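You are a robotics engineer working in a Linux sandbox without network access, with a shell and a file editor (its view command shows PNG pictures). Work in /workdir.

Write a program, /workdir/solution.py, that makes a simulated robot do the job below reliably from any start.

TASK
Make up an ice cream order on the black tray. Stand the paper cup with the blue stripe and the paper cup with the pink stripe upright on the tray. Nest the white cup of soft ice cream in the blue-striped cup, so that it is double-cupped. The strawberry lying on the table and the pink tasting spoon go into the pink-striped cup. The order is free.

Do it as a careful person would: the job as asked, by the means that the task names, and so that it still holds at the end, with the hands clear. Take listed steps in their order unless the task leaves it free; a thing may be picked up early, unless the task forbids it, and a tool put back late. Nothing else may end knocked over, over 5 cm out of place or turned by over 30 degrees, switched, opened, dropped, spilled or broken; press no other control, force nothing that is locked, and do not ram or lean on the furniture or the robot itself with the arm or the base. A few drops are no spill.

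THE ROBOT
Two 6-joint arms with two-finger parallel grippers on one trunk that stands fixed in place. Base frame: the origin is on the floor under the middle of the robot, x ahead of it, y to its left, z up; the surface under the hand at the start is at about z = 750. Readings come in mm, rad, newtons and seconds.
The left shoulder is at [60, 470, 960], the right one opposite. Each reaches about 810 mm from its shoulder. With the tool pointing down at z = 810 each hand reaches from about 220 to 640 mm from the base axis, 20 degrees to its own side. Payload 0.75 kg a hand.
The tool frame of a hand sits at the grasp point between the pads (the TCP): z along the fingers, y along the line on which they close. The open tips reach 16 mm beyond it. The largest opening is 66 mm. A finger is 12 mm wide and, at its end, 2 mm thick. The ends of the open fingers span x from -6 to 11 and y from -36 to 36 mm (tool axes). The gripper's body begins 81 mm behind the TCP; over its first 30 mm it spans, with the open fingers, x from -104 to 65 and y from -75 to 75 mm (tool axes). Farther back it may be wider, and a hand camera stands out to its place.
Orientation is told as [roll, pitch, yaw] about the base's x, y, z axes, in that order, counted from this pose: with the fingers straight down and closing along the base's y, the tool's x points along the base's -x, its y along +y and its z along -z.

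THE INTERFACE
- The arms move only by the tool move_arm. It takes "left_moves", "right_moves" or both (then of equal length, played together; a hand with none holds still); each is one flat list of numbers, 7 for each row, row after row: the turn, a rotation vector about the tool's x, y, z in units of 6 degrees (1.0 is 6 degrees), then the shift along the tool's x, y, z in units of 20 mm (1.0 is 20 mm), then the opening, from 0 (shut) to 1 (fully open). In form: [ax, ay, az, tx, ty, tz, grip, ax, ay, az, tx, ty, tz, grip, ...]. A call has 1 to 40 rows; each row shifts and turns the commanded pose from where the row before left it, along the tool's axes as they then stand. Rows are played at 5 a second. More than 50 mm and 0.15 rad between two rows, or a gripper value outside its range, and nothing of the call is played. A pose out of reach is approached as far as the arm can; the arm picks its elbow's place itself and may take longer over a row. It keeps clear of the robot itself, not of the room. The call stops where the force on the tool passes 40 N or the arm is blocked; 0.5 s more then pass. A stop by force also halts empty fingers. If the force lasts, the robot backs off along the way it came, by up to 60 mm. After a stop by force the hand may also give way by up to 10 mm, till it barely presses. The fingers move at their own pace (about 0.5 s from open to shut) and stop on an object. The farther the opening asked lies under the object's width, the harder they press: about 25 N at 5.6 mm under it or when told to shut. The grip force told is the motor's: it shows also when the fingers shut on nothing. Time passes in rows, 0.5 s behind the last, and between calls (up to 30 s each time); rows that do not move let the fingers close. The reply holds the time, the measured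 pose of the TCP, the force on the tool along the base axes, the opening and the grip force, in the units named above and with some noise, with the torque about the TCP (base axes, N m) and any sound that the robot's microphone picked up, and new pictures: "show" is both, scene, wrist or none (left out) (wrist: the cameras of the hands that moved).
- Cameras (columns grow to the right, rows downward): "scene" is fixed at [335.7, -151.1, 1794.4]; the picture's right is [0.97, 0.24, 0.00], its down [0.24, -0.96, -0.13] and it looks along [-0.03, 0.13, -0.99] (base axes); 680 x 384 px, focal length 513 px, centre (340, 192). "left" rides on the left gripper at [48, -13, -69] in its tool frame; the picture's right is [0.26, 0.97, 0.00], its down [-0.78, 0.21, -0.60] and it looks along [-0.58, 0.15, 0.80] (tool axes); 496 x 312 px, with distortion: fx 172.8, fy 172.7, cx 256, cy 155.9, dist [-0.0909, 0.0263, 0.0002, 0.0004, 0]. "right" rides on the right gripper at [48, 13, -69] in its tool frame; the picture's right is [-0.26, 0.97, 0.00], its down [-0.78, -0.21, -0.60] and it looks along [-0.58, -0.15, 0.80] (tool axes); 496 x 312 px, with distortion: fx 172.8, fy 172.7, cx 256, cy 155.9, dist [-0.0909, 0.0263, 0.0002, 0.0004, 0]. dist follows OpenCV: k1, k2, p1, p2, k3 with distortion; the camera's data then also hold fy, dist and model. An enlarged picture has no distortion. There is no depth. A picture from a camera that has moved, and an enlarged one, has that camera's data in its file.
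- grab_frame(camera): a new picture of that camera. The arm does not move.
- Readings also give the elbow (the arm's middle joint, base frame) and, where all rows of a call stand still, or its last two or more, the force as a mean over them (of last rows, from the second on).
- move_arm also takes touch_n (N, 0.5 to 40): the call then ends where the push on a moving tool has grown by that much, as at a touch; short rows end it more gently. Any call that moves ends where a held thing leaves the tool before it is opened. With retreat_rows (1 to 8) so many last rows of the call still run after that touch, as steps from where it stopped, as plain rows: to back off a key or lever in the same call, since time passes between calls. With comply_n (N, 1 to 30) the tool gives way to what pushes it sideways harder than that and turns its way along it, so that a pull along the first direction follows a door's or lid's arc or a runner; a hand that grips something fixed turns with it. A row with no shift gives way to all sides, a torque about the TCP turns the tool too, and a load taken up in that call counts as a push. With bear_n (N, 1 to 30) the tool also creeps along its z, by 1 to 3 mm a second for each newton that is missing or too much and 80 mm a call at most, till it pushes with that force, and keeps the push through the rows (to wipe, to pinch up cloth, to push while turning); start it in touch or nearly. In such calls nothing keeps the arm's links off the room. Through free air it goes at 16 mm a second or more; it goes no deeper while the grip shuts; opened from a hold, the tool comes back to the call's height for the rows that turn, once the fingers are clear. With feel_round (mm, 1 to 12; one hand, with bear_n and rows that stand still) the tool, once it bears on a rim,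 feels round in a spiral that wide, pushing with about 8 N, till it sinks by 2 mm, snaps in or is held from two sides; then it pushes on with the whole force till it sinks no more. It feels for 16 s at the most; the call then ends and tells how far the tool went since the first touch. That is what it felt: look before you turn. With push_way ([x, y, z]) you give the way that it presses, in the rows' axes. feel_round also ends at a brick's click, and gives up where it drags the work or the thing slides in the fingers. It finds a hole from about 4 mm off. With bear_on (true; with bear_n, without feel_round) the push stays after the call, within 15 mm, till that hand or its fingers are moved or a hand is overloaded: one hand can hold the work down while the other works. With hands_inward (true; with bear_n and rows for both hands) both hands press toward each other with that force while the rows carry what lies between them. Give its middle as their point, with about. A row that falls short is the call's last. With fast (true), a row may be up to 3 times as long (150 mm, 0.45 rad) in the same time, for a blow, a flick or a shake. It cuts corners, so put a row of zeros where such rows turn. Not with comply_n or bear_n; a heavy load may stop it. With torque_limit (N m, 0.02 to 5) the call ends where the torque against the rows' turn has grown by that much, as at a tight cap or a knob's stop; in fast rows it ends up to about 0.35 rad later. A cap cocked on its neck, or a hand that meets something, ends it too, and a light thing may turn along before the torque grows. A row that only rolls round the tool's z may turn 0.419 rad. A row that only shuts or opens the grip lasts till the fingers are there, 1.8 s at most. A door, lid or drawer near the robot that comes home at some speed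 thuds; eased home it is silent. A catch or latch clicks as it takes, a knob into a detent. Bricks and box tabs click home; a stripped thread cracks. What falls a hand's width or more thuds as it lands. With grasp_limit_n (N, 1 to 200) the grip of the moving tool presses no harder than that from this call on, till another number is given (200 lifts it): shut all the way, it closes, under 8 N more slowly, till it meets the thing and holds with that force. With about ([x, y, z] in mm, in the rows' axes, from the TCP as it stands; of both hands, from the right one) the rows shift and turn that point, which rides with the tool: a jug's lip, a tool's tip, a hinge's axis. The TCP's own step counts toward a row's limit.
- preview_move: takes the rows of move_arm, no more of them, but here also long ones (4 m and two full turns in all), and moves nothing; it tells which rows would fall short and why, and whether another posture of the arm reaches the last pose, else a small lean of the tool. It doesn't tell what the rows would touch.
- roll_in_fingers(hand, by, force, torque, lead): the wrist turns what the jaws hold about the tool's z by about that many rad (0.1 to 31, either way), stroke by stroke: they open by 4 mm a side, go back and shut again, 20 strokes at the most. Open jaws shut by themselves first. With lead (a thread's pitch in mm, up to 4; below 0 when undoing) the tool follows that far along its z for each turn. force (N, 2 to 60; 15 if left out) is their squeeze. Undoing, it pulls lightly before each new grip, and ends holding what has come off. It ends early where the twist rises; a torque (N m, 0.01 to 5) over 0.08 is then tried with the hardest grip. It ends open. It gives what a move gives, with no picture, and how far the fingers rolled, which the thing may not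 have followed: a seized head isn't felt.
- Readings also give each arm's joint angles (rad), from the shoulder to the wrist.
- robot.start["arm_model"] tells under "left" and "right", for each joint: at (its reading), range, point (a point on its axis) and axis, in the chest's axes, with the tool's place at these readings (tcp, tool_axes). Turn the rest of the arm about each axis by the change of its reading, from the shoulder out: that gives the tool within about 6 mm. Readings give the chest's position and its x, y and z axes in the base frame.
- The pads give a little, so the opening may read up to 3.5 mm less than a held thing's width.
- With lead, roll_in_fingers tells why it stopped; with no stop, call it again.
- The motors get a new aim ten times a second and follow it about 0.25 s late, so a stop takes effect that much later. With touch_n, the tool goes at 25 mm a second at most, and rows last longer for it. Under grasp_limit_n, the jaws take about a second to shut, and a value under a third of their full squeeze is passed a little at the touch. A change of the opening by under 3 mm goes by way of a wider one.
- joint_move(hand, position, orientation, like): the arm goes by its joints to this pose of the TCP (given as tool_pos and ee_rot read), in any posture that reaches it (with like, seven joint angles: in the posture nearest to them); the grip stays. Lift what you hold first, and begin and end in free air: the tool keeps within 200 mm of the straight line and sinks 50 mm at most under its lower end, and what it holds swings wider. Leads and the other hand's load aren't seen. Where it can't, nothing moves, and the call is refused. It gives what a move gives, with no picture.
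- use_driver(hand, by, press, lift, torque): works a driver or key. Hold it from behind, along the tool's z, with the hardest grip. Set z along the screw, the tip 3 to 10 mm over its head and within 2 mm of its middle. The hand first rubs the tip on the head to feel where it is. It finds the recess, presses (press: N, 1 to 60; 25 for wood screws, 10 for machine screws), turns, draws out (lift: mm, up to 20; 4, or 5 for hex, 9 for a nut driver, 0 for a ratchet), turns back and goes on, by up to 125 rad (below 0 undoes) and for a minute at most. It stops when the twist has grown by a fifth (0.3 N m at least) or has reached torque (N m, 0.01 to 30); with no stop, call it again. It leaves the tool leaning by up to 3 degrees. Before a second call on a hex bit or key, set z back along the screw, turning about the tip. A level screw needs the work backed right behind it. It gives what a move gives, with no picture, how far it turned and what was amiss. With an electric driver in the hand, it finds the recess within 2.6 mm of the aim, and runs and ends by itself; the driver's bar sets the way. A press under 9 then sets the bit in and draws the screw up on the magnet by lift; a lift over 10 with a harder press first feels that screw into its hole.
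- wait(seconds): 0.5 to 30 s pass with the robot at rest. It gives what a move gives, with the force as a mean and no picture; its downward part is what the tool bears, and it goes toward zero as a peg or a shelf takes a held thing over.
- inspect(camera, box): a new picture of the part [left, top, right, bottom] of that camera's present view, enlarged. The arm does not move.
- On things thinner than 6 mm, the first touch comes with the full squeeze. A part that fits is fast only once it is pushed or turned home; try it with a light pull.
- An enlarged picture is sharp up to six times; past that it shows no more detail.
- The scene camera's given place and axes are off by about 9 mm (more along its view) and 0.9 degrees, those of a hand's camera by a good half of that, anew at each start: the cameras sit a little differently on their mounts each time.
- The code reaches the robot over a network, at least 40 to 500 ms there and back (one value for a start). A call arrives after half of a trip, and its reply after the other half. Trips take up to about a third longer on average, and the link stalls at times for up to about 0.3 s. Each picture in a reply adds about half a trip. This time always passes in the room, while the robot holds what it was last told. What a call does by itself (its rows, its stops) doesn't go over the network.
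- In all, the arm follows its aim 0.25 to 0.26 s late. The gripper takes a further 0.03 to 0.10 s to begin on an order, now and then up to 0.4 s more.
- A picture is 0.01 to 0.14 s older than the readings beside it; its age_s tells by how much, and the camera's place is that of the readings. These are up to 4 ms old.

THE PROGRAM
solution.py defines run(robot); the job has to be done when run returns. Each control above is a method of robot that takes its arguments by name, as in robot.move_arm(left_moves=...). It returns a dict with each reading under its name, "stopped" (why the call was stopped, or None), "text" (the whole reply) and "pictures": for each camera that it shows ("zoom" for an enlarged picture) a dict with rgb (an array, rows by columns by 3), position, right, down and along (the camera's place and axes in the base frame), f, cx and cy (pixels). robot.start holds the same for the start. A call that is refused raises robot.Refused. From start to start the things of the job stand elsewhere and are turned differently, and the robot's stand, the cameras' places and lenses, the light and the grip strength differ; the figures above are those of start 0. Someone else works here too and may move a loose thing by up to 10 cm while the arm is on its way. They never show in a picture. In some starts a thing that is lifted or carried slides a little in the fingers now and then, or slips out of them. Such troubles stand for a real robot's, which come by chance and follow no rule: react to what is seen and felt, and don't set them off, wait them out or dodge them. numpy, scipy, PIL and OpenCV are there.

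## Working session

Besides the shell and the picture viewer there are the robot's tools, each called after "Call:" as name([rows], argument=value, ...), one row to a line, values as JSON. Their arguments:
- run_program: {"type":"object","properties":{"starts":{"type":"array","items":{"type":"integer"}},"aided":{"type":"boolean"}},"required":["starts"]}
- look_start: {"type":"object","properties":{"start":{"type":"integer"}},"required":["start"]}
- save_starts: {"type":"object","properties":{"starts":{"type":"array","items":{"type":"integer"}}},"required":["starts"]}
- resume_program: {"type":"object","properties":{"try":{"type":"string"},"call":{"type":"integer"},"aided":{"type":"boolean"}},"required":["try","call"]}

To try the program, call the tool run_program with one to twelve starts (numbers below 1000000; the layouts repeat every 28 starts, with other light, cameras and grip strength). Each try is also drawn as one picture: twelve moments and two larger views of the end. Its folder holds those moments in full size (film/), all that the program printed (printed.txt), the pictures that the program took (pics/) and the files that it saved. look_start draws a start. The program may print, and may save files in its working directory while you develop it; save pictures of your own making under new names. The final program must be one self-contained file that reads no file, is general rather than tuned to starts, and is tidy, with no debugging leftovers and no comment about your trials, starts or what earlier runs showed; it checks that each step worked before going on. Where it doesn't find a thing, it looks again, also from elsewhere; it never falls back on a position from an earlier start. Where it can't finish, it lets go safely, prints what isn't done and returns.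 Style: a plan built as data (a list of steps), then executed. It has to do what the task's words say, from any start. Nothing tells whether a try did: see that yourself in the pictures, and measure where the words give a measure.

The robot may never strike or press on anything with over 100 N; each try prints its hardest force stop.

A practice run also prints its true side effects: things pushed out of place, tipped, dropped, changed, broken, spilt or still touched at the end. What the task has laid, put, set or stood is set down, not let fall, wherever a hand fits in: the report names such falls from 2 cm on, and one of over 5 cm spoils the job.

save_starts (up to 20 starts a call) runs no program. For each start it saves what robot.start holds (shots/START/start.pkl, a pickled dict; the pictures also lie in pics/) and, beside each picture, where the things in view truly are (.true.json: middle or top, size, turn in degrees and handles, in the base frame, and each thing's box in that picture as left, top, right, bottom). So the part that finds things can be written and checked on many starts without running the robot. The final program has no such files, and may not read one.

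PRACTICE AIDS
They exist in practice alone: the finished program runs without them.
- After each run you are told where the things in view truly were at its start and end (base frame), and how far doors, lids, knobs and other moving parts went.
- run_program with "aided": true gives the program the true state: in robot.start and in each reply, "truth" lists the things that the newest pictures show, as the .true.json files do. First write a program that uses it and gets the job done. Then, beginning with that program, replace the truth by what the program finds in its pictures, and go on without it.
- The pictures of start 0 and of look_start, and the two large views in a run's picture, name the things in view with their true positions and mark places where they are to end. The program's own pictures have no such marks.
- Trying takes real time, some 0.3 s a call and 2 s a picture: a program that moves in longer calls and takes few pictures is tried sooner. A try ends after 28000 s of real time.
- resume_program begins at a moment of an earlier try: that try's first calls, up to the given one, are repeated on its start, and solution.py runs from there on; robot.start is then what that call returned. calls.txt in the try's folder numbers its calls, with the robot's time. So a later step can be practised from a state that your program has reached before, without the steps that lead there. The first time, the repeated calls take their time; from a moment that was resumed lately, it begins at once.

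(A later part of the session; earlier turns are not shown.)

```bash
cd /workdir; cat src/g_things.py
```

```text
# A way to hold a thing, in the thing's own frame: the tool's axes, its TCP, and the way back out of the grip.
Grip = namedtuple("Grip", "axes tcp back cost")
# A tool pose, with the offsets from it at which the straight ways in and out begin and end.
Pose = namedtuple("Pose", "tcp axes way_in way_out cost")
# An obstacle: a rounded box that stands on the table.
Block = namedtuple("Block", "x y yaw half_x half_y radius top")

HEADINGS = np.radians(np.arange(0, 360, 10))
CLUTTER = TABLE + 12
LIFT, SIDE_GRIP_HEIGHT = 35.0, 49.0
WHOLE_TABLE = np.array([520.0, 0]), 620


def stacked(items):
    """One tuple of arrays from a list of like tuples."""
    return type(items[0])(*(np.array(column, float) for column in zip(*items)))


def chosen(batch, index):
    return type(batch)(*(column[index] for column in batch))


def grip_at(tips, axes, back, cost):
    return Grip(axes, tips - axes @ TIPS, np.array(back, float), cost)


def tips_of(grip):
    return grip.tcp + grip.axes @ TIPS


def poses_for(grip, places, attitudes, way_in=None, way_out=None, cost=0.0):
    """The tool's poses where a gripped thing has these places and attitudes. A way that isn't given is the
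    grip's own."""
    def turned(vector):
        return (attitudes @ vector[..., None])[..., 0]

    tcp = places + turned(grip.tcp)
    ways = (np.broadcast_to(turned(grip.back) if way is None else way, tcp.shape) for way in (way_in, way_out))
    return Pose(tcp, attitudes @ grip.axes, *ways, np.broadcast_to(cost, len(tcp)))


class Thing:
    """Something on the table. `place` is None while it isn't found; `holder` is the thing that it stands
    in or on; `leeway` is how far it may have been moved since it was seen. `slant` is the range of angles
    from the vertical, in degrees, from which it is seen well. Only a cup can have `fallen` on its side."""
    height, slant = 0.0, (0, 55)

    def __init__(self, name, place=None):
        self.name, self.place, self.yaw, self.fallen, self.holder, self.leeway = name, place, 0.0, False, None, 0.0

    @property
    def attitude(self):
        return about_z(self.yaw) @ about_y(LYING * self.fallen)

    @property
    def stands(self):
        return self.place is not None and not self.fallen

    def blocks(self):
        return []

    def marks(self):
        """Points that have to be in a picture for the thing to be seen well."""
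        return self.place + self.body @ self.attitude.T

    def picks(self):
        """Every way to pick the thing up: the number of the grip, and the pose, of each."""
        return np.arange(len(self.grips.cost)), poses_for(self.grips, self.place, self.attitude, None, LIFT * UP, self.grips.cost)

    def grasp(self, arm, grip):
        arm.fingers(self.shut_width, 6, grasp_limit_n=self.force)

    def grip_now(self, arm):
        """How the hand holds the thing now; None if it doesn't."""
        return arm.grip if self.held_width[0] < arm.opening < self.held_width[1] and arm.squeeze > 1.5 else None

    def placings(self, grip, target, spot):
        """Every way to set the thing down as it was picked up, at a spot in the target's frame."""
        place = target.place + about_z(target.yaw) @ spot + (self.height + 1.5) * UP
        attitudes = about_z(HEADINGS)
        above = CUP_HEIGHT - NESTING + 12 if isinstance(target, Cup) else LIFT - 4
        return poses_for(grip, place, attitudes, above * UP, attitudes @ grip.back + 6 * UP)

    def width_to_let_go(self, opening, target):
        return self.open_width

    def release(self, arm, target):
        arm.open_to(arm.free_width)


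class Tray(Thing):
    def blocks(self):
        return [Block(*self.place[:2], self.yaw, *TRAY_SIZE, 0, CLUTTER)]

    def carries(self, point):
        return self.place is not None and (np.abs((point - self.place) @ about_z(self.yaw))[:2] < TRAY_SIZE - 10).all()

    def sight(self, view, world, middle, reach):
        pose, score = fit_tray(view, guess_tray(view))
        if self.place is not None:
            nearby = fit_tray(view, np.append(self.place[:2], self.yaw))
            pose, score = nearby if nearby[1] > score - 0.08 else (pose, score)
        if score >= 0.58:
            self.place = np.append(pose[:2], TRAY_FLOOR)
            self.yaw += (pose[2] - self.yaw + np.pi / 2) % np.pi - np.pi / 2
        return score >= 0.58


def wall_grips():
    """Pinches of a cup's wall, with one finger inside and one outside, upright or leaning along the wall."""
    grips = []
    for degrees, depth, cost in ((0, 20, 0.0), (14, 19, 0.3), (27, 17, 1.2), (39, 14, 3.5)):
        for tilt in sorted({np.radians(degrees), -np.radians(degrees)}):
            height = CUP_HEIGHT - depth
            tips = np.array([0.65 * depth * np.tan(tilt), -FOOT_RADIUS - WALL_SLOPE * height, height])
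            grips += [grip_at(tips, turn([WALL_SLOPE, 0, 0]) @ tool_axes(0, tilt, spin), 42 * UP, cost) for spin in (0, np.pi)]
    return stacked(grips)


class Cup(Thing):
    """An empty paper cup; its place is the middle of its foot. `handle` are points, counted from there,
    along the handle of a spoon that leans in it."""
    kind, least_score, least_held_score, least_trace, side_slant = "empty", 0.48, 0.42, 0.5, (0, 80)
    tiers = [(RIM_RADIUS, CUP_HEIGHT)]
    open_width, shut_width, held_width, force = 24.0, 0.0, (1.0, 14), 12
    grips = wall_grips()
    body = np.vstack([circle(FOOT_RADIUS, 0.0, AROUND), circle(RIM_RADIUS, CUP_HEIGHT, AROUND)])

    def __init__(self, name, place=None, colour=None):
        super().__init__(name, place)
        self.colour, self.handle = colour, None

    @property
    def slant(self):
        return (0, 32) if self.fallen or self.handle is not None else self.side_slant

    def blocks(self):
        x, y, z = self.place
        if self.fallen:
            half = self.tiers[-1][1] / 2
            x, y, z = self.place + half * self.attitude[:, 2]
            return [Block(x, y, self.yaw, half - 25, 10, 27, z + RIM_RADIUS + 5)]
        blocks = [Block(x, y, 0, 0, 0, radius, z + top) for radius, top in self.tiers]
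        if self.handle is not None:
            blocks.append(Block(*(self.place + self.handle[-3])[:2], 0, 0, 0, 13, z + self.handle[-1, 2] + 3))
        return blocks

    def picks(self):
        """The fingers close about level, and keep away from a spoon's handle."""
        numbers, headings = (a.ravel() for a in np.meshgrid(np.arange(len(self.grips.cost)), HEADINGS))
        grips = chosen(self.grips, numbers)
        poses = poses_for(grips, self.place, self.attitude @ about_z(headings), None, LIFT * UP, grips.cost)
        if self.fallen:
            slope = np.abs(poses.axes[:, 2, 1])
            poses = poses._replace(cost=poses.cost + np.where(slope < 0.55, 8 * slope ** 2, np.inf))
        if self.handle is not None:
            fingers = carried(finger_points(self.open_width).reshape(-1, 3), poses.tcp, poses.axes)
            apart = fingers[..., None, :] - self.place - self.handle
            room = np.linalg.norm(np.maximum(apart, [-np.inf, -np.inf, 0]), axis=-1).min((1, 2))
            poses = poses._replace(cost=poses.cost + np.where(room > 11, (np.maximum(24 - room, 0) / 5) ** 2, np.inf))
        return numbers, poses

    def seen_in(self, arm):
        """How the hand camera shows the cup to sit in the fingers; None if it doesn't show it there."""
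        view, (tcp, axes), grip = arm.snapshot(), arm.pose, arm.grip
        attitude = axes @ grip.axes.T
        foot = tcp - attitude @ grip.tcp
        new_foot, new_attitude, score = fit_held_cup(view, foot, attitude, tips_of(grip), self.kind)
        if score < self.least_held_score:
            return None
        shift = (new_foot - foot) @ attitude
        if np.hypot(*shift[:2]) < 5 and abs(shift[2]) < 2.5 and angle_between(attitude, new_attitude) < 0.1:
            return grip
        return grip._replace(axes=new_attitude.T @ axes, tcp=(tcp - new_foot) @ new_attitude)

    def grip_now(self, arm):
        """A cup may hang in fingers that don't squeeze it."""
        return (self.seen_in(arm) if arm.opening > self.held_width[0] else None) or super().grip_now(arm)

    def sightings(self, view, middle, reach, z, kind=None):
        return [cup for cup in find_cups(view, middle[:2], reach, z, kind or self.kind) if cup[1] > self.least_score]

    def shows_in_place(self, view):
        """A close view of a part of the cup is enough, and it refines the place."""
        foot, score = fit_cup(Edges(view, 0.9, 0.12), self.place, self.kind, 1.5, 0.002, self.attitude)
        shown = score > 0.5 and np.linalg.norm(foot - self.place) < 7.5
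        if shown:
            self.place = np.append(foot[:2], self.place[2])
        return shown

    def traces_in(self, view, world):
        """Where it may lie on its side."""
        return [cup for cup in find_fallen_cups(view, *WHOLE_TABLE, TABLE, self.colour) if cup[2] > self.least_trace]

    def sight_fallen(self, view, world, middle, reach):
        """It counts as lying only where no upright cup fits about as well."""
        floor = world.floor_at(middle)
        for foot, yaw, score in find_fallen_cups(view, middle[:2], reach + CUP_HEIGHT, floor, self.colour)[:1]:
            mouth = foot + circle(CUP_HEIGHT, 0, yaw)
            rivals = [other for kind in (self.kind, "double") for _, other in self.sightings(view, mouth, 70, floor, kind)]
            if score > 0.1 + max(rivals, default=0.42):
                self.place, self.yaw = foot, yaw
                return True
        return False

    def sight(self, view, world, middle, reach):
        return self.fallen and self.sight_fallen(view, world, middle, reach) or self.sight_upright(view, world, middle, reach)

    def sight_upright(self, view, world, middle, reach):
        if world["white cup"].holder is self:
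            return world["white cup"].sight(view, world, middle, reach)
        others = [cup.place for cup in world.cups() if cup is not self]
        for within in sorted({min(reach, 20), reach}):
            for foot, _ in self.sightings(view, middle, within, world.floor_at(middle)):
                colour = stripe_colour(view, foot) or self.colour
                if all(np.linalg.norm((foot - other)[:2]) > 55 for other in others) and self.colour in (None, colour):
                    self.stand_at(foot, world)
                    self.colour = colour
                    if world["spoon"].holder is self:
                        self.note_handle(view)
                    return True
        return False

    def note_handle(self, view):
        """The spoon may swing round whenever the cup is moved or something is put into it."""
        handle = fit_handle(view, self.place)
        self.handle = self.handle if handle is None else handle

    def stand_at(self, foot, world):
        self.place, self.fallen, self.holder = np.append(foot[:2], world.floor_at(foot)), False, world.base_at(foot)


class IceCream(Cup):
    """The white cup of soft ice cream. It is gripped from the side, just high enough for it to be nested,
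    and with the tips short of its widest part, so that the open fingers come away freely."""
    kind, least_score, least_held_score, least_trace, side_slant = "full", 0.42, 0.25, 0.35, (32, 80)
    tiers = [(RIM_RADIUS, 82.0), (22.0, 108.0)]
    body = np.vstack([Cup.body, circle(12.0, 100.0, AROUND[::4])])
    open_width, shut_width, held_width = FULLY_OPEN, 57.0, (57, 67)
    grips = stacked([grip_at([-2.5, 0, SIDE_GRIP_HEIGHT], tool_axes(0, np.radians(tilt)), [-48, 0, 0], cost)
                     for tilt, cost in ((35, 3.0), (45, 0.7), (55, 0.0), (63, 0.7))])

    def placings(self, grip, target, spot):
        """The fingers stop at the lower cup's rim, also where this one has slid up in them."""
        above = (0.5 + max(SIDE_GRIP_HEIGHT - tips_of(grip)[2], 0)) * isinstance(target, Cup)
        return super().placings(grip, target, spot + above * UP)

    def release(self, arm, target):
        """The open fingers have little room between this cup's cone and a lower cup's rim. They draw back a
        little way, rising off that rim; if the cup comes along, they sink and draw back more level."""
        super().release(arm, target)
        tcp, axes = arm.pose
        attitude, kind = axes @ arm.grip.axes.T, "double" if isinstance(target, Cup) else "full"
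        foot = np.append((tcp - attitude @ arm.grip.tcp)[:2], target.place[2])
        slid_down = tips_of(arm.grip)[2] - SIDE_GRIP_HEIGHT
        for sink, rise in ((slid_down * (slid_down > 2), 7), (9, 3), (5, 3)):
            start = arm.pose[0] - sink * UP
            if sink:
                arm.line(start, axes, 5)
            arm.line(start + attitude @ [-14, 0, rise], axes, 5)
            edges = Edges(arm.snapshot(), 1.2, 0.3)
            stayed, came_along = (climb(lambda feet: edges.match(cup_outline(edges.view, feet, 40, kind)), guess, [1.2] * 3, 2)
                                  for guess in (foot, foot + (arm.pose[0] - start) * [1, 1, 0]))
            if stayed[1] > came_along[1] - 0.05:
                return
            foot = came_along[0]
        raise Trouble(f"the {self.name} hangs in the open {arm.side} hand")

    def sight_upright(self, view, world, middle, reach):
        floor = world.floor_at(middle)
        found = [(score, foot, False) for foot, score in self.sightings(view, middle, reach, floor)]
        found += [(score + 0.2, foot, True) for foot, score in self.sightings(view, middle, reach, floor, "double")
                  if stripe_colour(view, foot) == "blue"]
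        if found:
            _, foot, nested = max(found, key=lambda cup: cup[0])
            self.stand_at(foot, world)
            if nested:
                world["blue cup"].stand_at(foot, world)
                self.place, self.holder = self.place + NESTING * UP, world["blue cup"]
        return bool(found)


class Loose(Thing):
    """A thing that lies on the table and is to go into the pink cup."""
    stalk = None

    @property
    def slant(self):
        return (0, 25) if isinstance(self.holder, Cup) else (0, 50)

    def marks(self):
        return self.holder.marks() if isinstance(self.holder, Cup) else super().marks()

    def blocks(self):
        if isinstance(self.holder, Cup):
            return []
        half = np.abs(self.body).max(0)
        return [Block(*self.place[:2], self.yaw, half[0] - half[1], 0, half[1], self.place[2] + half[2])]

    def traces_in(self, view, world):
        mask = colour_mask(view, self.colour)
        for cup in world.cups():
            mask &= ~view.covered_by(cup.place + cup.body * [1.08, 1.08, 1] @ cup.attitude.T)
        return find_shapes(view, mask, self.body, self.height, world.floor_at, self.tolerance, self.stalk)

    def sight(self, view, world, middle, reach):
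        for place, yaw, misfit in self.traces_in(view, world):
            if misfit < 1 and (np.abs(place - middle)[:2] < reach).all():
                self.place, self.yaw, self.holder = place, yaw, world.base_at(place)
                return True
        cup = world["pink cup"]
        if cup.stands and area_in_cup(view, cup.place, self.colour) > self.least_area:
            self.place, self.holder = cup.place, cup
            return True
        return False

    def shows_in_place(self, view):
        inner = self.place + 0.7 * (self.marks() - self.place)
        coloured, seen = view.sample(colour_mask(view, self.colour).astype(np.float32), inner[None])
        return seen.mean() > 0.15 and coloured[seen].mean() > 0.55

    def placings(self, grip, target, spot):
        return self.into(grip, target, spot) if isinstance(target, Cup) else super().placings(grip, target, spot)

    def width_to_let_go(self, opening, target):
        return opening + self.slack if isinstance(target, Cup) else self.open_width


class Spoon(Loose):
    """The pink tasting spoon; its x runs toward the bowl."""
    colour, height, tolerance, least_area = "pink", 3.0, 2.5, 70
    open_width, held_width, force, slack = 26.0, (3.5, 13), 15, 13
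    body = np.vstack([circle(1, 0, AROUND) * [16.5, 12.5, 0] + [37.5, 0, 1], [[-54, -4.5, 0], [-54, 4.5, 0]],
                      [[x, 0, 0] for x in (-30, -10, 10)]])
    grips = stacked([grip_at([-31, 0, 4.8 * np.sin(lean) - 4.5], axes, -40 * axes[:, 2], cost + 0.1 * spin + 45 * roll ** 2)
                     for lean, cost in zip(np.radians([0, 12, 25, 35]), (0.8, 0.2, 0.0, 0.6)) for spin in (0, np.pi)
                     for roll in np.radians([0, -10, 10, -18, 18]) for axes in [turn([roll, 0, 0]) @ tool_axes(0, lean, spin)]])

    def picks(self):
        """The fingers stop short of the table, and feel for it as they shut."""
        numbers, poses = super().picks()
        short = 4 + self.open_width / 2 * np.abs(poses.axes[:, 2, 1:2])
        return numbers, poses._replace(tcp=poses.tcp - short * poses.axes[..., 2])

    def grasp(self, arm, grip):
        arm.pinch_up([self.open_width, 14, 0], self.force, least_width=6)

    def sight(self, view, world, middle, reach):
        found = super().sight(view, world, middle, reach)
        if found and isinstance(self.holder, Cup):
            self.holder.note_handle(view)
        return found

    def into(self, grip, cup, spot):
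        """Bowl down, just over the cup's floor, with the handle about to lean on the rim. The spot tells
        which way the bowl should point, if that matters."""
        headings, leans = (a.ravel() for a in np.meshgrid(HEADINGS, np.radians([23, 32])))
        attitudes = about_z(headings) @ about_y(np.pi / 2 - leans)
        end = cup.place + circle(63 * np.tan(leans) - 27.5, 9.0, headings)
        cost = 3 * (leans - leans.min()) + 5 * (np.hypot(*spot[:2]) - circle(1, 0, headings) @ spot)
        return poses_for(grip, end - 54 * attitudes[..., 0], attitudes, 78 * UP, cost=cost)


def berry_grips():
    """Grips about the strawberry's widest part from all sides above it, as long as both tips clear the table."""
    grips = []
    for tilt in np.radians([0, 12, 20, 26, 31, 36, 45, 55]):
        for heading in AROUND if tilt else [0]:
            along = tool_axes(heading, tilt)[:, 2]
            across = np.cross(along, [1, 0, 0]) / np.linalg.norm(along[1:])
            for twist in np.radians([0, 20, -20, 40, -40, 180, 200, 160, 220, 140]):
                axes = np.column_stack([np.cross(across, along), across, along]) @ about_z(twist)
                if abs(axes[2, 1]) < 0.46:
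                    cost = 1.2 * tilt ** 2 + 7 * axes[2, 1] ** 2 + 7 * axes[0, 1] ** 2
                    grips.append(grip_at([-1, 0, 0] + 4.5 * along, axes, -45 * along, cost))
    return stacked(grips)


class Strawberry(Loose):
    """Its x runs from its tip to its stalk, and its place is the middle of its widest part."""
    colour, height, tolerance, least_area = "red", 15.0, 1.8, 35
    open_width, shut_width, held_width, force, slack = 46.0, 0.0, (22, 43), 6, 5
    body = np.vstack([circle(radius, along, AROUND)[:, [2, 0, 1]] * [1, 1, 0.9] for along, radius in (
        (11, 8), (9, 12.5), (5, 16), (0, 17), (-8, 14.5), (-16, 9.5), (-22, 5), (-25, 1))]) @ about_y(-0.3).T
    stalk = circle(4.0, 12.0, AROUND[::3])[:, [2, 0, 1]] @ about_y(-0.3).T
    grips = berry_grips()

    def into(self, grip, cup, spot):
        """As deep as the fingers fit into the cup, with a spoon's handle between them."""
        headings, tilts, spins = (a.ravel() for a in np.meshgrid(HEADINGS, np.radians([0, 12, 22]), [0, np.pi]))
        axes = tool_axes(headings, tilts, spins)
        outline = (self.body - grip.tcp) @ grip.axes - TIPS
        off_middle = np.clip((outline[:, 0].min() + outline[:, 0].max()) / 2, -4, 4)
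        depth = 9.5 - 1.1 * max(np.ptp(outline[:, 1]) - 34, 0)
        tcp = cup.place + 71 * UP + axes @ ([-off_middle, 0, depth] - TIPS)
        cost = 8 * tilts ** 2 + (0 if cup.handle is None else 5 * np.sin(headings - np.arctan2(*cup.handle[5, 1::-1])) ** 4)
        return Pose(tcp, axes, -50 * axes[..., 2], -50 * axes[..., 2], cost)


class World(dict):
    """What is known of the things of the job, by name, and of the other cups that stand about."""

    def __init__(self):
        things = [Thing("table", TABLE * UP), Tray("tray"), Cup("pink cup", colour="pink"), Cup("blue cup", colour="blue"),
                  IceCream("white cup"), Spoon("spoon"), Strawberry("strawberry")]
        super().__init__((thing.name, thing) for thing in things)
        self.other_cups = []

    def found(self):
        return [thing for thing in [*self.values(), *self.other_cups] if thing.place is not None]

    def missing(self, kind=Thing):
        return [thing for thing in self.values() if thing.place is None and isinstance(thing, kind)]

    def cups(self):
        return [thing for thing in self.found() if isinstance(thing, Cup)]

    def base_at(self, point):
        return self["tray"] if self["tray"].carries(np.append(point[:2], 0)) else self["table"]

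    def floor_at(self, point):
        return self.base_at(point).place[2]

    def blocks(self, but=()):
        """The obstacles, without those things and what is in them."""
        cups = [thing for thing in but if isinstance(thing, Cup)]
        return [block._replace(radius=block.radius + thing.leeway) for thing in self.found()
                if thing not in but and thing.holder not in cups for block in thing.blocks()]

    def note_move(self, thing, target, grip, pick, placing):
        """Notes where a thing and what is in it are after it was carried from one pose to another."""
        before, after = pick.axes @ grip.axes.T, placing.axes @ grip.axes.T
        place, yaw = placing.tcp - after @ grip.tcp, np.arctan2(after[1, 0], after[0, 0])
        for content in self.found():
            if content.holder is thing:
                content.place = content.place + place - thing.place
        if isinstance(thing, Cup) and thing.handle is not None:
            thing.handle = thing.handle @ before @ after.T
        if isinstance(thing, Spoon) and isinstance(target, Cup):
            target.handle = circle(np.linspace(-25, -49, 10), np.linspace(53, 100, 10), yaw)
        thing.place, thing.yaw, thing.fallen, thing.holder = place, yaw, False, target

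    def take_in(self, view):
        """Searches a whole picture for all that isn't found yet."""
        middle, reach = np.append(WHOLE_TABLE[0], TABLE), WHOLE_TABLE[1]
        if self["tray"].place is None:
            self["tray"].sight(view, self, middle, reach)
        if self["white cup"].place is None:
            self["white cup"].sight(view, self, middle, reach)
        for foot, _ in Cup("cup").sightings(view, middle, reach, TABLE):
            if all(np.linalg.norm((foot - cup.place)[:2]) > 55 for cup in self.cups()):
                self.other_cups.append(Cup("cup", colour=stripe_colour(view, foot)))
                self.other_cups[-1].stand_at(foot, self)
        self.name_cups()
        for thing in self.missing(Loose):
            thing.sight(view, self, middle, reach)

    def name_cups(self):
        for cup in [cup for cup in self.other_cups if cup.colour]:
            named = self[cup.colour + " cup"]
            if named.place is None:
                named.stand_at(cup.place, self)
                self.other_cups.remove(cup)
```

```bash
cd /workdir; cat src/h_plan.py
```

```text
JOINTS_LOW = np.array([-2.2, -1.7, 0.55, -2.95, 0.2, -2.95])
JOINTS_HIGH = np.array([2.2, 1.17, 2.8, 2.95, 2.1, 2.95])
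FLAT_THINGS = Block(0, 0, 0, 2000, 2000, 0, CLUTTER)


def fixtures(arm):
    """The plate that the arms stand on, and their feet."""
    x, y, _ = arm.shift
    return [Block(x - 100, y, 0, 276, 620, 0, 837)] + [Block(*(shoulder[:2] + [x, y]), 0, 0, 0, radius, top)
                                                       for shoulder in SHOULDER.values() for radius, top in ((105, 880), (70, 1040))]


def clearance(points, blocks):
    """The least distance, up to 60 mm, from each set of points (..., M, 3) to the blocks."""
    least = np.full(points.shape[:-2], 60.0)
    low, high = points.reshape(-1, 3).min(0) - 60, points.reshape(-1, 3).max(0) + 60
    for block in blocks:
        size = np.hypot(block.half_x, block.half_y) + block.radius
        if block.top > low[2] and (block[:2] > low[:2] - size).all() and (block[:2] < high[:2] + size).all():
            flat = np.abs((points[..., :2] - block[:2]) @ about_z(block.yaw)[:2, :2]) - (block.half_x, block.half_y)
            beside = np.hypot(*np.moveaxis(np.maximum(flat, 0), -1, 0)) + np.minimum(flat.max(-1), 0) - block.radius
            above = points[..., 2] - block.top
            distance = np.where(np.minimum(beside, above) > 0, np.hypot(beside, above), np.maximum(beside, above))
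            least = np.minimum(least, distance.min(-1))
    return least


def posture_cost(q):
    """Grows toward the joints' ends and toward full stretch; infinite beyond them."""
    margin = np.minimum(q - JOINTS_LOW, JOINTS_HIGH - q)
    cost = (np.maximum(1 - margin[..., 3:] / 0.3, 0) ** 2).sum(-1) + (np.maximum(stretch(q) - 515, 0) / 30) ** 2
    return np.where((margin > 0).all(-1) & (stretch(q) < 589), cost + 0.1 * np.abs(q[..., 3]), np.inf)


def pose_costs(world, arm, poses, width, moving=None, near=None, load=np.zeros((0, 3)), slack=0.0):
    """What speaks against each pose and its ways in and out: the posture, and how close the hand comes to
    things. Fingers and load may come close to the things in `near`, and then to the table as well. Poses
    that are worse than the best by more than `slack` may be left infinite."""
    stops = poses.tcp + np.array([0 * poses.tcp, poses.way_in, poses.way_out])
    costs = poses.cost + posture_cost(arm.joints(stops, poses.axes)).max(0)
    fingers = finger_points(width).reshape(-1, 3)
    everything = world.blocks([moving]) + fixtures(arm) + [FLAT_THINGS]
    others = everything if near is None else world.blocks([moving, *near]) + fixtures(arm)
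    result = np.full(len(costs), np.inf)
    order = np.argsort(costs)[:np.isfinite(costs).sum()]
    for part in (order[k:k + 16] for k in range(0, len(order), 16)):
        if costs[part[0]] > result.min() + slack:
            break
        at, axes = stops[:, part], poses.axes[part]
        room = np.minimum(clearance(carried(HAND_BODY, at, axes), everything), clearance(carried(fingers, at, axes), others)).min(0)
        if len(load):
            room = np.minimum(room, clearance(carried(load, at[:2], axes), others).min(0))
        result[part] = np.where(room > 5, costs[part] + (np.maximum(26 - room, 0) / 10) ** 2, np.inf)
    return result


def turning_from(q, arm, poses, weight, free=0.0):
    """The poses, each dearer by how much farther than `free` the joints have to turn from q to get there."""
    turning = np.abs(arm.joints(poses.tcp, poses.axes) - q).max(-1)
    return poses._replace(cost=poses.cost + weight * np.maximum(np.nan_to_num(turning) - free, 0))


def way_through(arm, corners, goal):
    """Poses along five corners, one a row. The tool turns between the second and the fourth as its joints
    would, except that a cup stays or comes upright, and it is drawn in where the arm would be too stretched."""
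    spin = 1.3 * max(angle_between(arm.pose[1], forward(arm.side, goal, arm.lean)[1]), np.abs(goal - arm.q)[3:].max())
    corners = np.column_stack([corners, [0, 0, 0.5, 1, 1]])
    rows = []
    for a, b in zip(corners, corners[1:]):
        count = max(np.linalg.norm(b[:3] - a[:3]) / (15 if arm.held else 24), (b[3] - a[3]) * spin / 0.12)
        rows += list(np.linspace(a, b, int(count) + 2)[int(a[3] == 0.5 or count < 0.5):])
    tcp, share = np.split(np.array(rows), [3], axis=1)
    axes = forward(arm.side, arm.q + share * (goal - arm.q), arm.lean)[1]
    if isinstance(arm.held, Cup):
        upward = axes @ arm.grip.axes[2]
        axes = turn(turning_onto(upward, UP) * (1 if upward[0, 2] > 0.7 else share)) @ axes
    wrist = tcp - arm.shift - HAND * axes[..., 2] - SHOULDER[arm.side]
    allowed = np.sqrt(np.maximum(max(545, stretch(arm.q), stretch(goal)) ** 2 - wrist[:, 2:] ** 2, 0))
    tcp[:, :2] -= wrist[:, :2] * np.maximum(1 - allowed / np.linalg.norm(wrist[:, :2], axis=1, keepdims=True), 0)
    return tcp, axes


def route(world, arm, tcp, axes):
    """Joint angles, one a row, of a way to a pose that keeps clear of everything: low with something in
    the hand, so that it can't fall far, and over everything with an empty hand. None if there is no way."""
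    here, goal = arm.pose[0], arm.joints(tcp, axes)
    points = arm.hand()
    blocks = world.blocks([arm.held]) + fixtures(arm) + [FLAT_THINGS]
    distance, (low, high) = np.linalg.norm((tcp - here)[:2]), sorted((here[2], tcp[2]))
    aside = np.cross(UP, tcp - here) / max(distance, 1)
    liked = low if arm.held else (low + high) / 2 if distance < 130 else max((low + high) / 2, TABLE + 160)
    options = [(height, swerve) for height in {low, liked, *(high + np.array([0, 15, 35, 60, 90, 125, 165]))}
               for swerve in (0, -40, 40, -90, 90, -150, 150)] * bool(np.isfinite(goal).all())
    lowest, highest = np.minimum(JOINTS_LOW - 0.08, arm.q - 0.03), np.maximum(JOINTS_HIGH + 0.04, arm.q + 0.03)
    best = -12, None
    for height, swerve in sorted(options, key=lambda option: abs(option[0] - liked) * (4 if arm.held else 2) + abs(option[1])):
        rise = height if height >= high else low
        corners = [here, [*here[:2], max(here[2], rise)], np.append((here + tcp)[:2] / 2, height) + swerve * aside,
                   [*tcp[:2], max(tcp[2], rise)], tcp]
        if not arm.held and height < high and distance >= 130:
            corners[1][2], corners[3][2] = max(here[2], height), max(tcp[2], height)
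        way = way_through(arm, np.array(corners), goal)
        q = arm.joints(*way)
        if (q > lowest).all() and (q < highest).all() and np.abs(np.diff(q, axis=0)).max() < 0.3:
            room = clearance(carried(points, *way), blocks)
            needed = [room[k] - 3 + 0.12 * np.linalg.norm(way[0] - way[0][k], axis=1) for k in (0, -1)]
            spare = (room - np.minimum(np.min(needed, 0), 19)).min()
            if spare >= 0:
                return q
            best = max(best, (spare, q), key=lambda option: option[0])
    return best[1]


def detour(world, arm, tcp, axes):
    """A route in two legs, through a pose at which the joints have turned about half way. None if there is none."""
    places = np.vstack([level_grid((300, -400), (630, 401), TABLE + height, 80.0).reshape(-1, 3) for height in (150, 240)])
    places, turned = np.repeat(places, len(AROUND), 0), about_z(np.tile(AROUND, len(places))) @ arm.pose[1]
    poses = Pose(places, turned, 0 * places, 0 * places, (places[:, 2] - TABLE) / 100)
    poses = turning_from((arm.q + arm.joints(tcp, axes)) / 2, arm, poses, 3)
    costs = pose_costs(world, arm, poses, arm.opening, arm.held, load=arm.load(), slack=np.inf)
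    for k in np.argsort(costs)[:min(np.isfinite(costs).sum(), 20)]:
        first = route(world, arm, places[k], turned[k])
        if first is not None:
            halfway = copy.copy(arm)
            halfway.read_q = first[-1] - arm.offsets
            second = route(world, halfway, tcp, axes)
            if second is not None:
                return np.vstack([first, second])
    return None


def share_shown(arm, marks, tcp, axes):
    """The share of the marks that the hand camera shows from each pose."""
    local = ((marks - tcp[:, None]) @ axes - arm.mount[0]) @ arm.mount[1]
    free = cv2.erode(arm.open_view(), np.ones((9, 9), np.uint8), borderValue=0)
    shown = cv2.remap(free, arm.camera.pixels_of_local(local).astype(np.float32), None, cv2.INTER_NEAREST)
    return (shown * (local[..., 2] > 0.3 * np.linalg.norm(local, axis=-1))).mean(1)


def vantage(world, arm, thing, tcp, axes, slant, least_distance):
    """A pose near the given one from which the hand camera sees the whole of a thing, or None."""
    marks = thing.marks()[::2]
    slants, azimuths, distances = (a.ravel() for a in np.meshgrid(
        np.radians(np.arange(slant[0], slant[1] + 1, 8)), AROUND, least_distance + np.array([0, 35, 75, 125, 190])))
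    cameras = marks.mean(0) + distances[:, None] * circle(np.sin(slants), np.cos(slants), azimuths)
    sight_lines = marks[::3, None] + np.linspace(0.1, 0.8, 8)[:, None] * (cameras[:, None, None] - marks[::3, None])
    blocks = world.blocks([thing, thing.holder, arm.held, world["tray"]]) + fixtures(arm)
    costs = distances / 150 + (np.maximum(slants - 1, 0) / 0.3) ** 2
    costs += 5 * (clearance(sight_lines, blocks) < 0).mean(1)
    options = []
    for share in [0] if isinstance(arm.held, Cup) else [0, 0.5, 1]:
        for yaw in (0, -0.5, 0.5, -1.2, 1.2):
            there = about_z(yaw) @ turn(share * turning_onto(axes[:, 2], -UP)) @ axes
            places = cameras - there @ arm.mount[0]
            hidden = 1 - share_shown(arm, marks, places, there)
            cost = costs + 15 * hidden + np.linalg.norm(places - tcp, axis=1) / 70 + 1.5 * angle_between(there, axes)
            options += [Pose(places[k], there, np.zeros(3), np.zeros(3), cost[k]) for k in np.nonzero(hidden < 0.25)[0]]
    if options:
        poses = turning_from(arm.joints(tcp, axes), arm, turning_from(arm.q, arm, stacked(options), 0.8), 1.2, free=1.5)
        costs = pose_costs(world, arm, poses, arm.opening, arm.held, load=arm.load())
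        return options[costs.argmin()] if costs.min() < np.inf else None


# A step of the plan: that arm moves the thing to a spot in the target's frame.
Step = namedtuple("Step", "side thing target spot")
Choice = namedtuple("Choice", "cost pose grip placing", defaults=(None, None, None))


def best_placing(world, arm, step, grip, q, free=0.0):
    """The cheapest way to set down what the hand holds, coming from the joint angles q."""
    thing, target = world[step.thing], world[step.target]
    poses = turning_from(q, arm, thing.placings(grip, target, step.spot), 0.7, free)
    load = (thing.body - grip.tcp) @ grip.axes
    costs = pose_costs(world, arm, poses, thing.open_width, thing, [target, target.holder], load)
    return Choice(costs.min(), chosen(poses, costs.argmin()))


def best_pick(world, arm, step, weight=0.0):
    """The cheapest way to pick a thing up from which the step can be finished. Each grip is tried once
    for each sector in which the wrist may stand."""
    thing = world[step.thing]
    numbers, poses = thing.picks()
    costs = pose_costs(world, arm, turning_from(arm.q, arm, poses, weight), thing.open_width, near=[thing, thing.holder], slack=5)
    joints, best, tried = arm.joints(poses.tcp, poses.axes), Choice(np.inf), defaultdict(set)
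    for k in np.argsort(costs):
        if costs[k] >= best.cost or len(tried) == 20:
            break
        sector = joints[k, 5] // 2
        if sector not in tried[numbers[k]]:
            tried[numbers[k]].add(sector)
            grip = chosen(thing.grips, numbers[k])
            placing = best_placing(world, arm, step, grip, joints[k], free=2.5)
            if costs[k] + placing.cost < best.cost:
                best = Choice(costs[k] + placing.cost, chosen(poses, k), grip, placing.pose)
    return best


JOBS = {"spoon": "pink cup", "strawberry": "pink cup", "pink cup": "tray", "blue cup": "tray", "white cup": "blue cup"}
ASIDE = "pink cup aside"
ORDERS = [order for pink in (["spoon", "strawberry", "pink cup"], ["spoon", "pink cup", "strawberry"],
                             ["pink cup", "spoon", "strawberry"], [ASIDE, "spoon", "strawberry", "pink cup"])
          for order in (pink + ["blue cup", "white cup"], ["blue cup", "white cup"] + pink)]
TRAY_SPOTS = [np.array([along, across, 0.0]) for along in (-72, -36, 0, 36, 72) for across in (0, -26, 26)]
UNDONE = 1000.0


def jobs_left(world):
    return [name for name, target in JOBS.items() if not world[name].stands or world[name].holder is not world[target]]


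def free_spots(world, thing, middle):
    """Spots on the table with room for a thing, the best first."""
    spots = level_grid((300, -330), (541, 331), 0.0, 30.0).reshape(-1, 3)
    room = clearance(spots[:, None] + TABLE * UP + circle(RIM_RADIUS, 0.0, AROUND), world.blocks([thing]))
    costs = np.linalg.norm(spots[:, :2] - middle[:2], axis=1) - 5 * room
    return [spots[k] for k in np.argsort(costs) if room[k] > 15]


def cheapest(world, arms, steps):
    """The cheapest of some steps: its cost, a list with it, and the world after it."""
    choices = [(best_pick(world, arms[step.side], step), step) for step in steps]
    choice, step = min(choices, key=lambda pair: pair[0].cost, default=(Choice(np.inf), None))
    if choice.cost == np.inf:
        return UNDONE, [], world
    world = copy.deepcopy(world)
    world.note_move(world[step.thing], world[step.target], choice.grip, choice.pose, choice.placing)
    if isinstance(world[step.thing], Spoon) and isinstance(world[step.target], Cup):
        step = step._replace(spot=circle(1, 0, world[step.thing].yaw))
    return choice.cost, [step], world


def plan_job(world, arms, job, spots):
    """Cost, steps and outcome of one job. What no arm can do alone, one puts between the arms for the other."""
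    name = "pink cup" if job == ASIDE else job
    if world[name].place is None or not world[JOBS[name]].stands or world["white cup"].holder is world[name]:
        return UNDONE, [], world
    direct = [Step(side, name, JOBS[name], spots.get(name, NESTING * UP)) for side in arms]
    cost, steps, outcome = cheapest(world, arms, direct * (job != ASIDE))
    if steps:
        return cost, steps, outcome
    between = free_spots(world, world[name], np.array([370, 0]))[:1]
    cost, steps, outcome = cheapest(world, arms, [Step(side, name, "table", spot) for spot in between for side in arms])
    more, further, outcome = cheapest(outcome, arms, direct) if steps and job != ASIDE else (0, [], outcome)
    return (cost + more + 5, steps + further, outcome) if cost + more < UNDONE else (UNDONE, [], world)


def tray_arrangements(world, arms):
    """Pairs of spots on the tray for the two cups, those that are far apart and easy to reach first."""
    tray = world["tray"]

    def reach_cost(thing, spot):
        costs = [UNDONE]
        for grip in (chosen(thing.grips, k) for k in range(len(thing.grips.cost))):
            poses = thing.placings(grip, tray, spot)
            costs += [grip.cost + posture_cost(arm.joints(poses.tcp, poses.axes)).min() + max(SIGN[side] * thing.place[1] / 50, 0)
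                      for side, arm in arms.items()]
        return min(costs)

    def options(cup, *contents):
        if tray.place is None or cup.place is None:
            return [(0, TRAY_SPOTS[0])]
        spots = [(cup.place - tray.place) @ about_z(tray.yaw) * [1, 1, 0]] if cup.stands and cup.holder is tray else TRAY_SPOTS
        return [(abs(spot[1]) / 60 + sum(reach_cost(thing, spot) for thing in (cup, *contents) if thing.place is not None), spot)
                for spot in spots]

    blues = options(world["blue cup"], world["white cup"])
    pairs = [(one + other + (max(130 - np.linalg.norm(pink - blue), 0) / 20) ** 2, {"pink cup": pink, "blue cup": blue})
             for one, pink in options(world["pink cup"]) for other, blue in blues]
    return [spots for _, spots in sorted(pairs, key=lambda pair: pair[0])]


def build_plan(world, arms, jobs):
    """The list of steps that does as many of the jobs as can be done, in the easiest order."""
    plans = []
    for spots in tray_arrangements(world, arms)[:9]:
        known = {(): (0.0, [], world)}
        for rank, order in enumerate(ORDERS):
            order = tuple(job for job in order if job in jobs or job == ASIDE and "pink cup" in jobs)
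            for k, job in enumerate(order):
                if order[:k + 1] not in known:
                    cost, steps, state = known[order[:k]]
                    more, further, state = plan_job(state, arms, job, spots)
                    known[order[:k + 1]] = cost + more, steps + further, state
            plans.append((known[order][0] + 0.3 * rank, known[order][1]))
            if plans[-1][0] < 1.5 * len(jobs):
                return plans[-1][1]
        if min(cost for cost, _ in plans) < 4 * len(jobs):
            break
    return min(plans, key=lambda plan: plan[0])[1]
```

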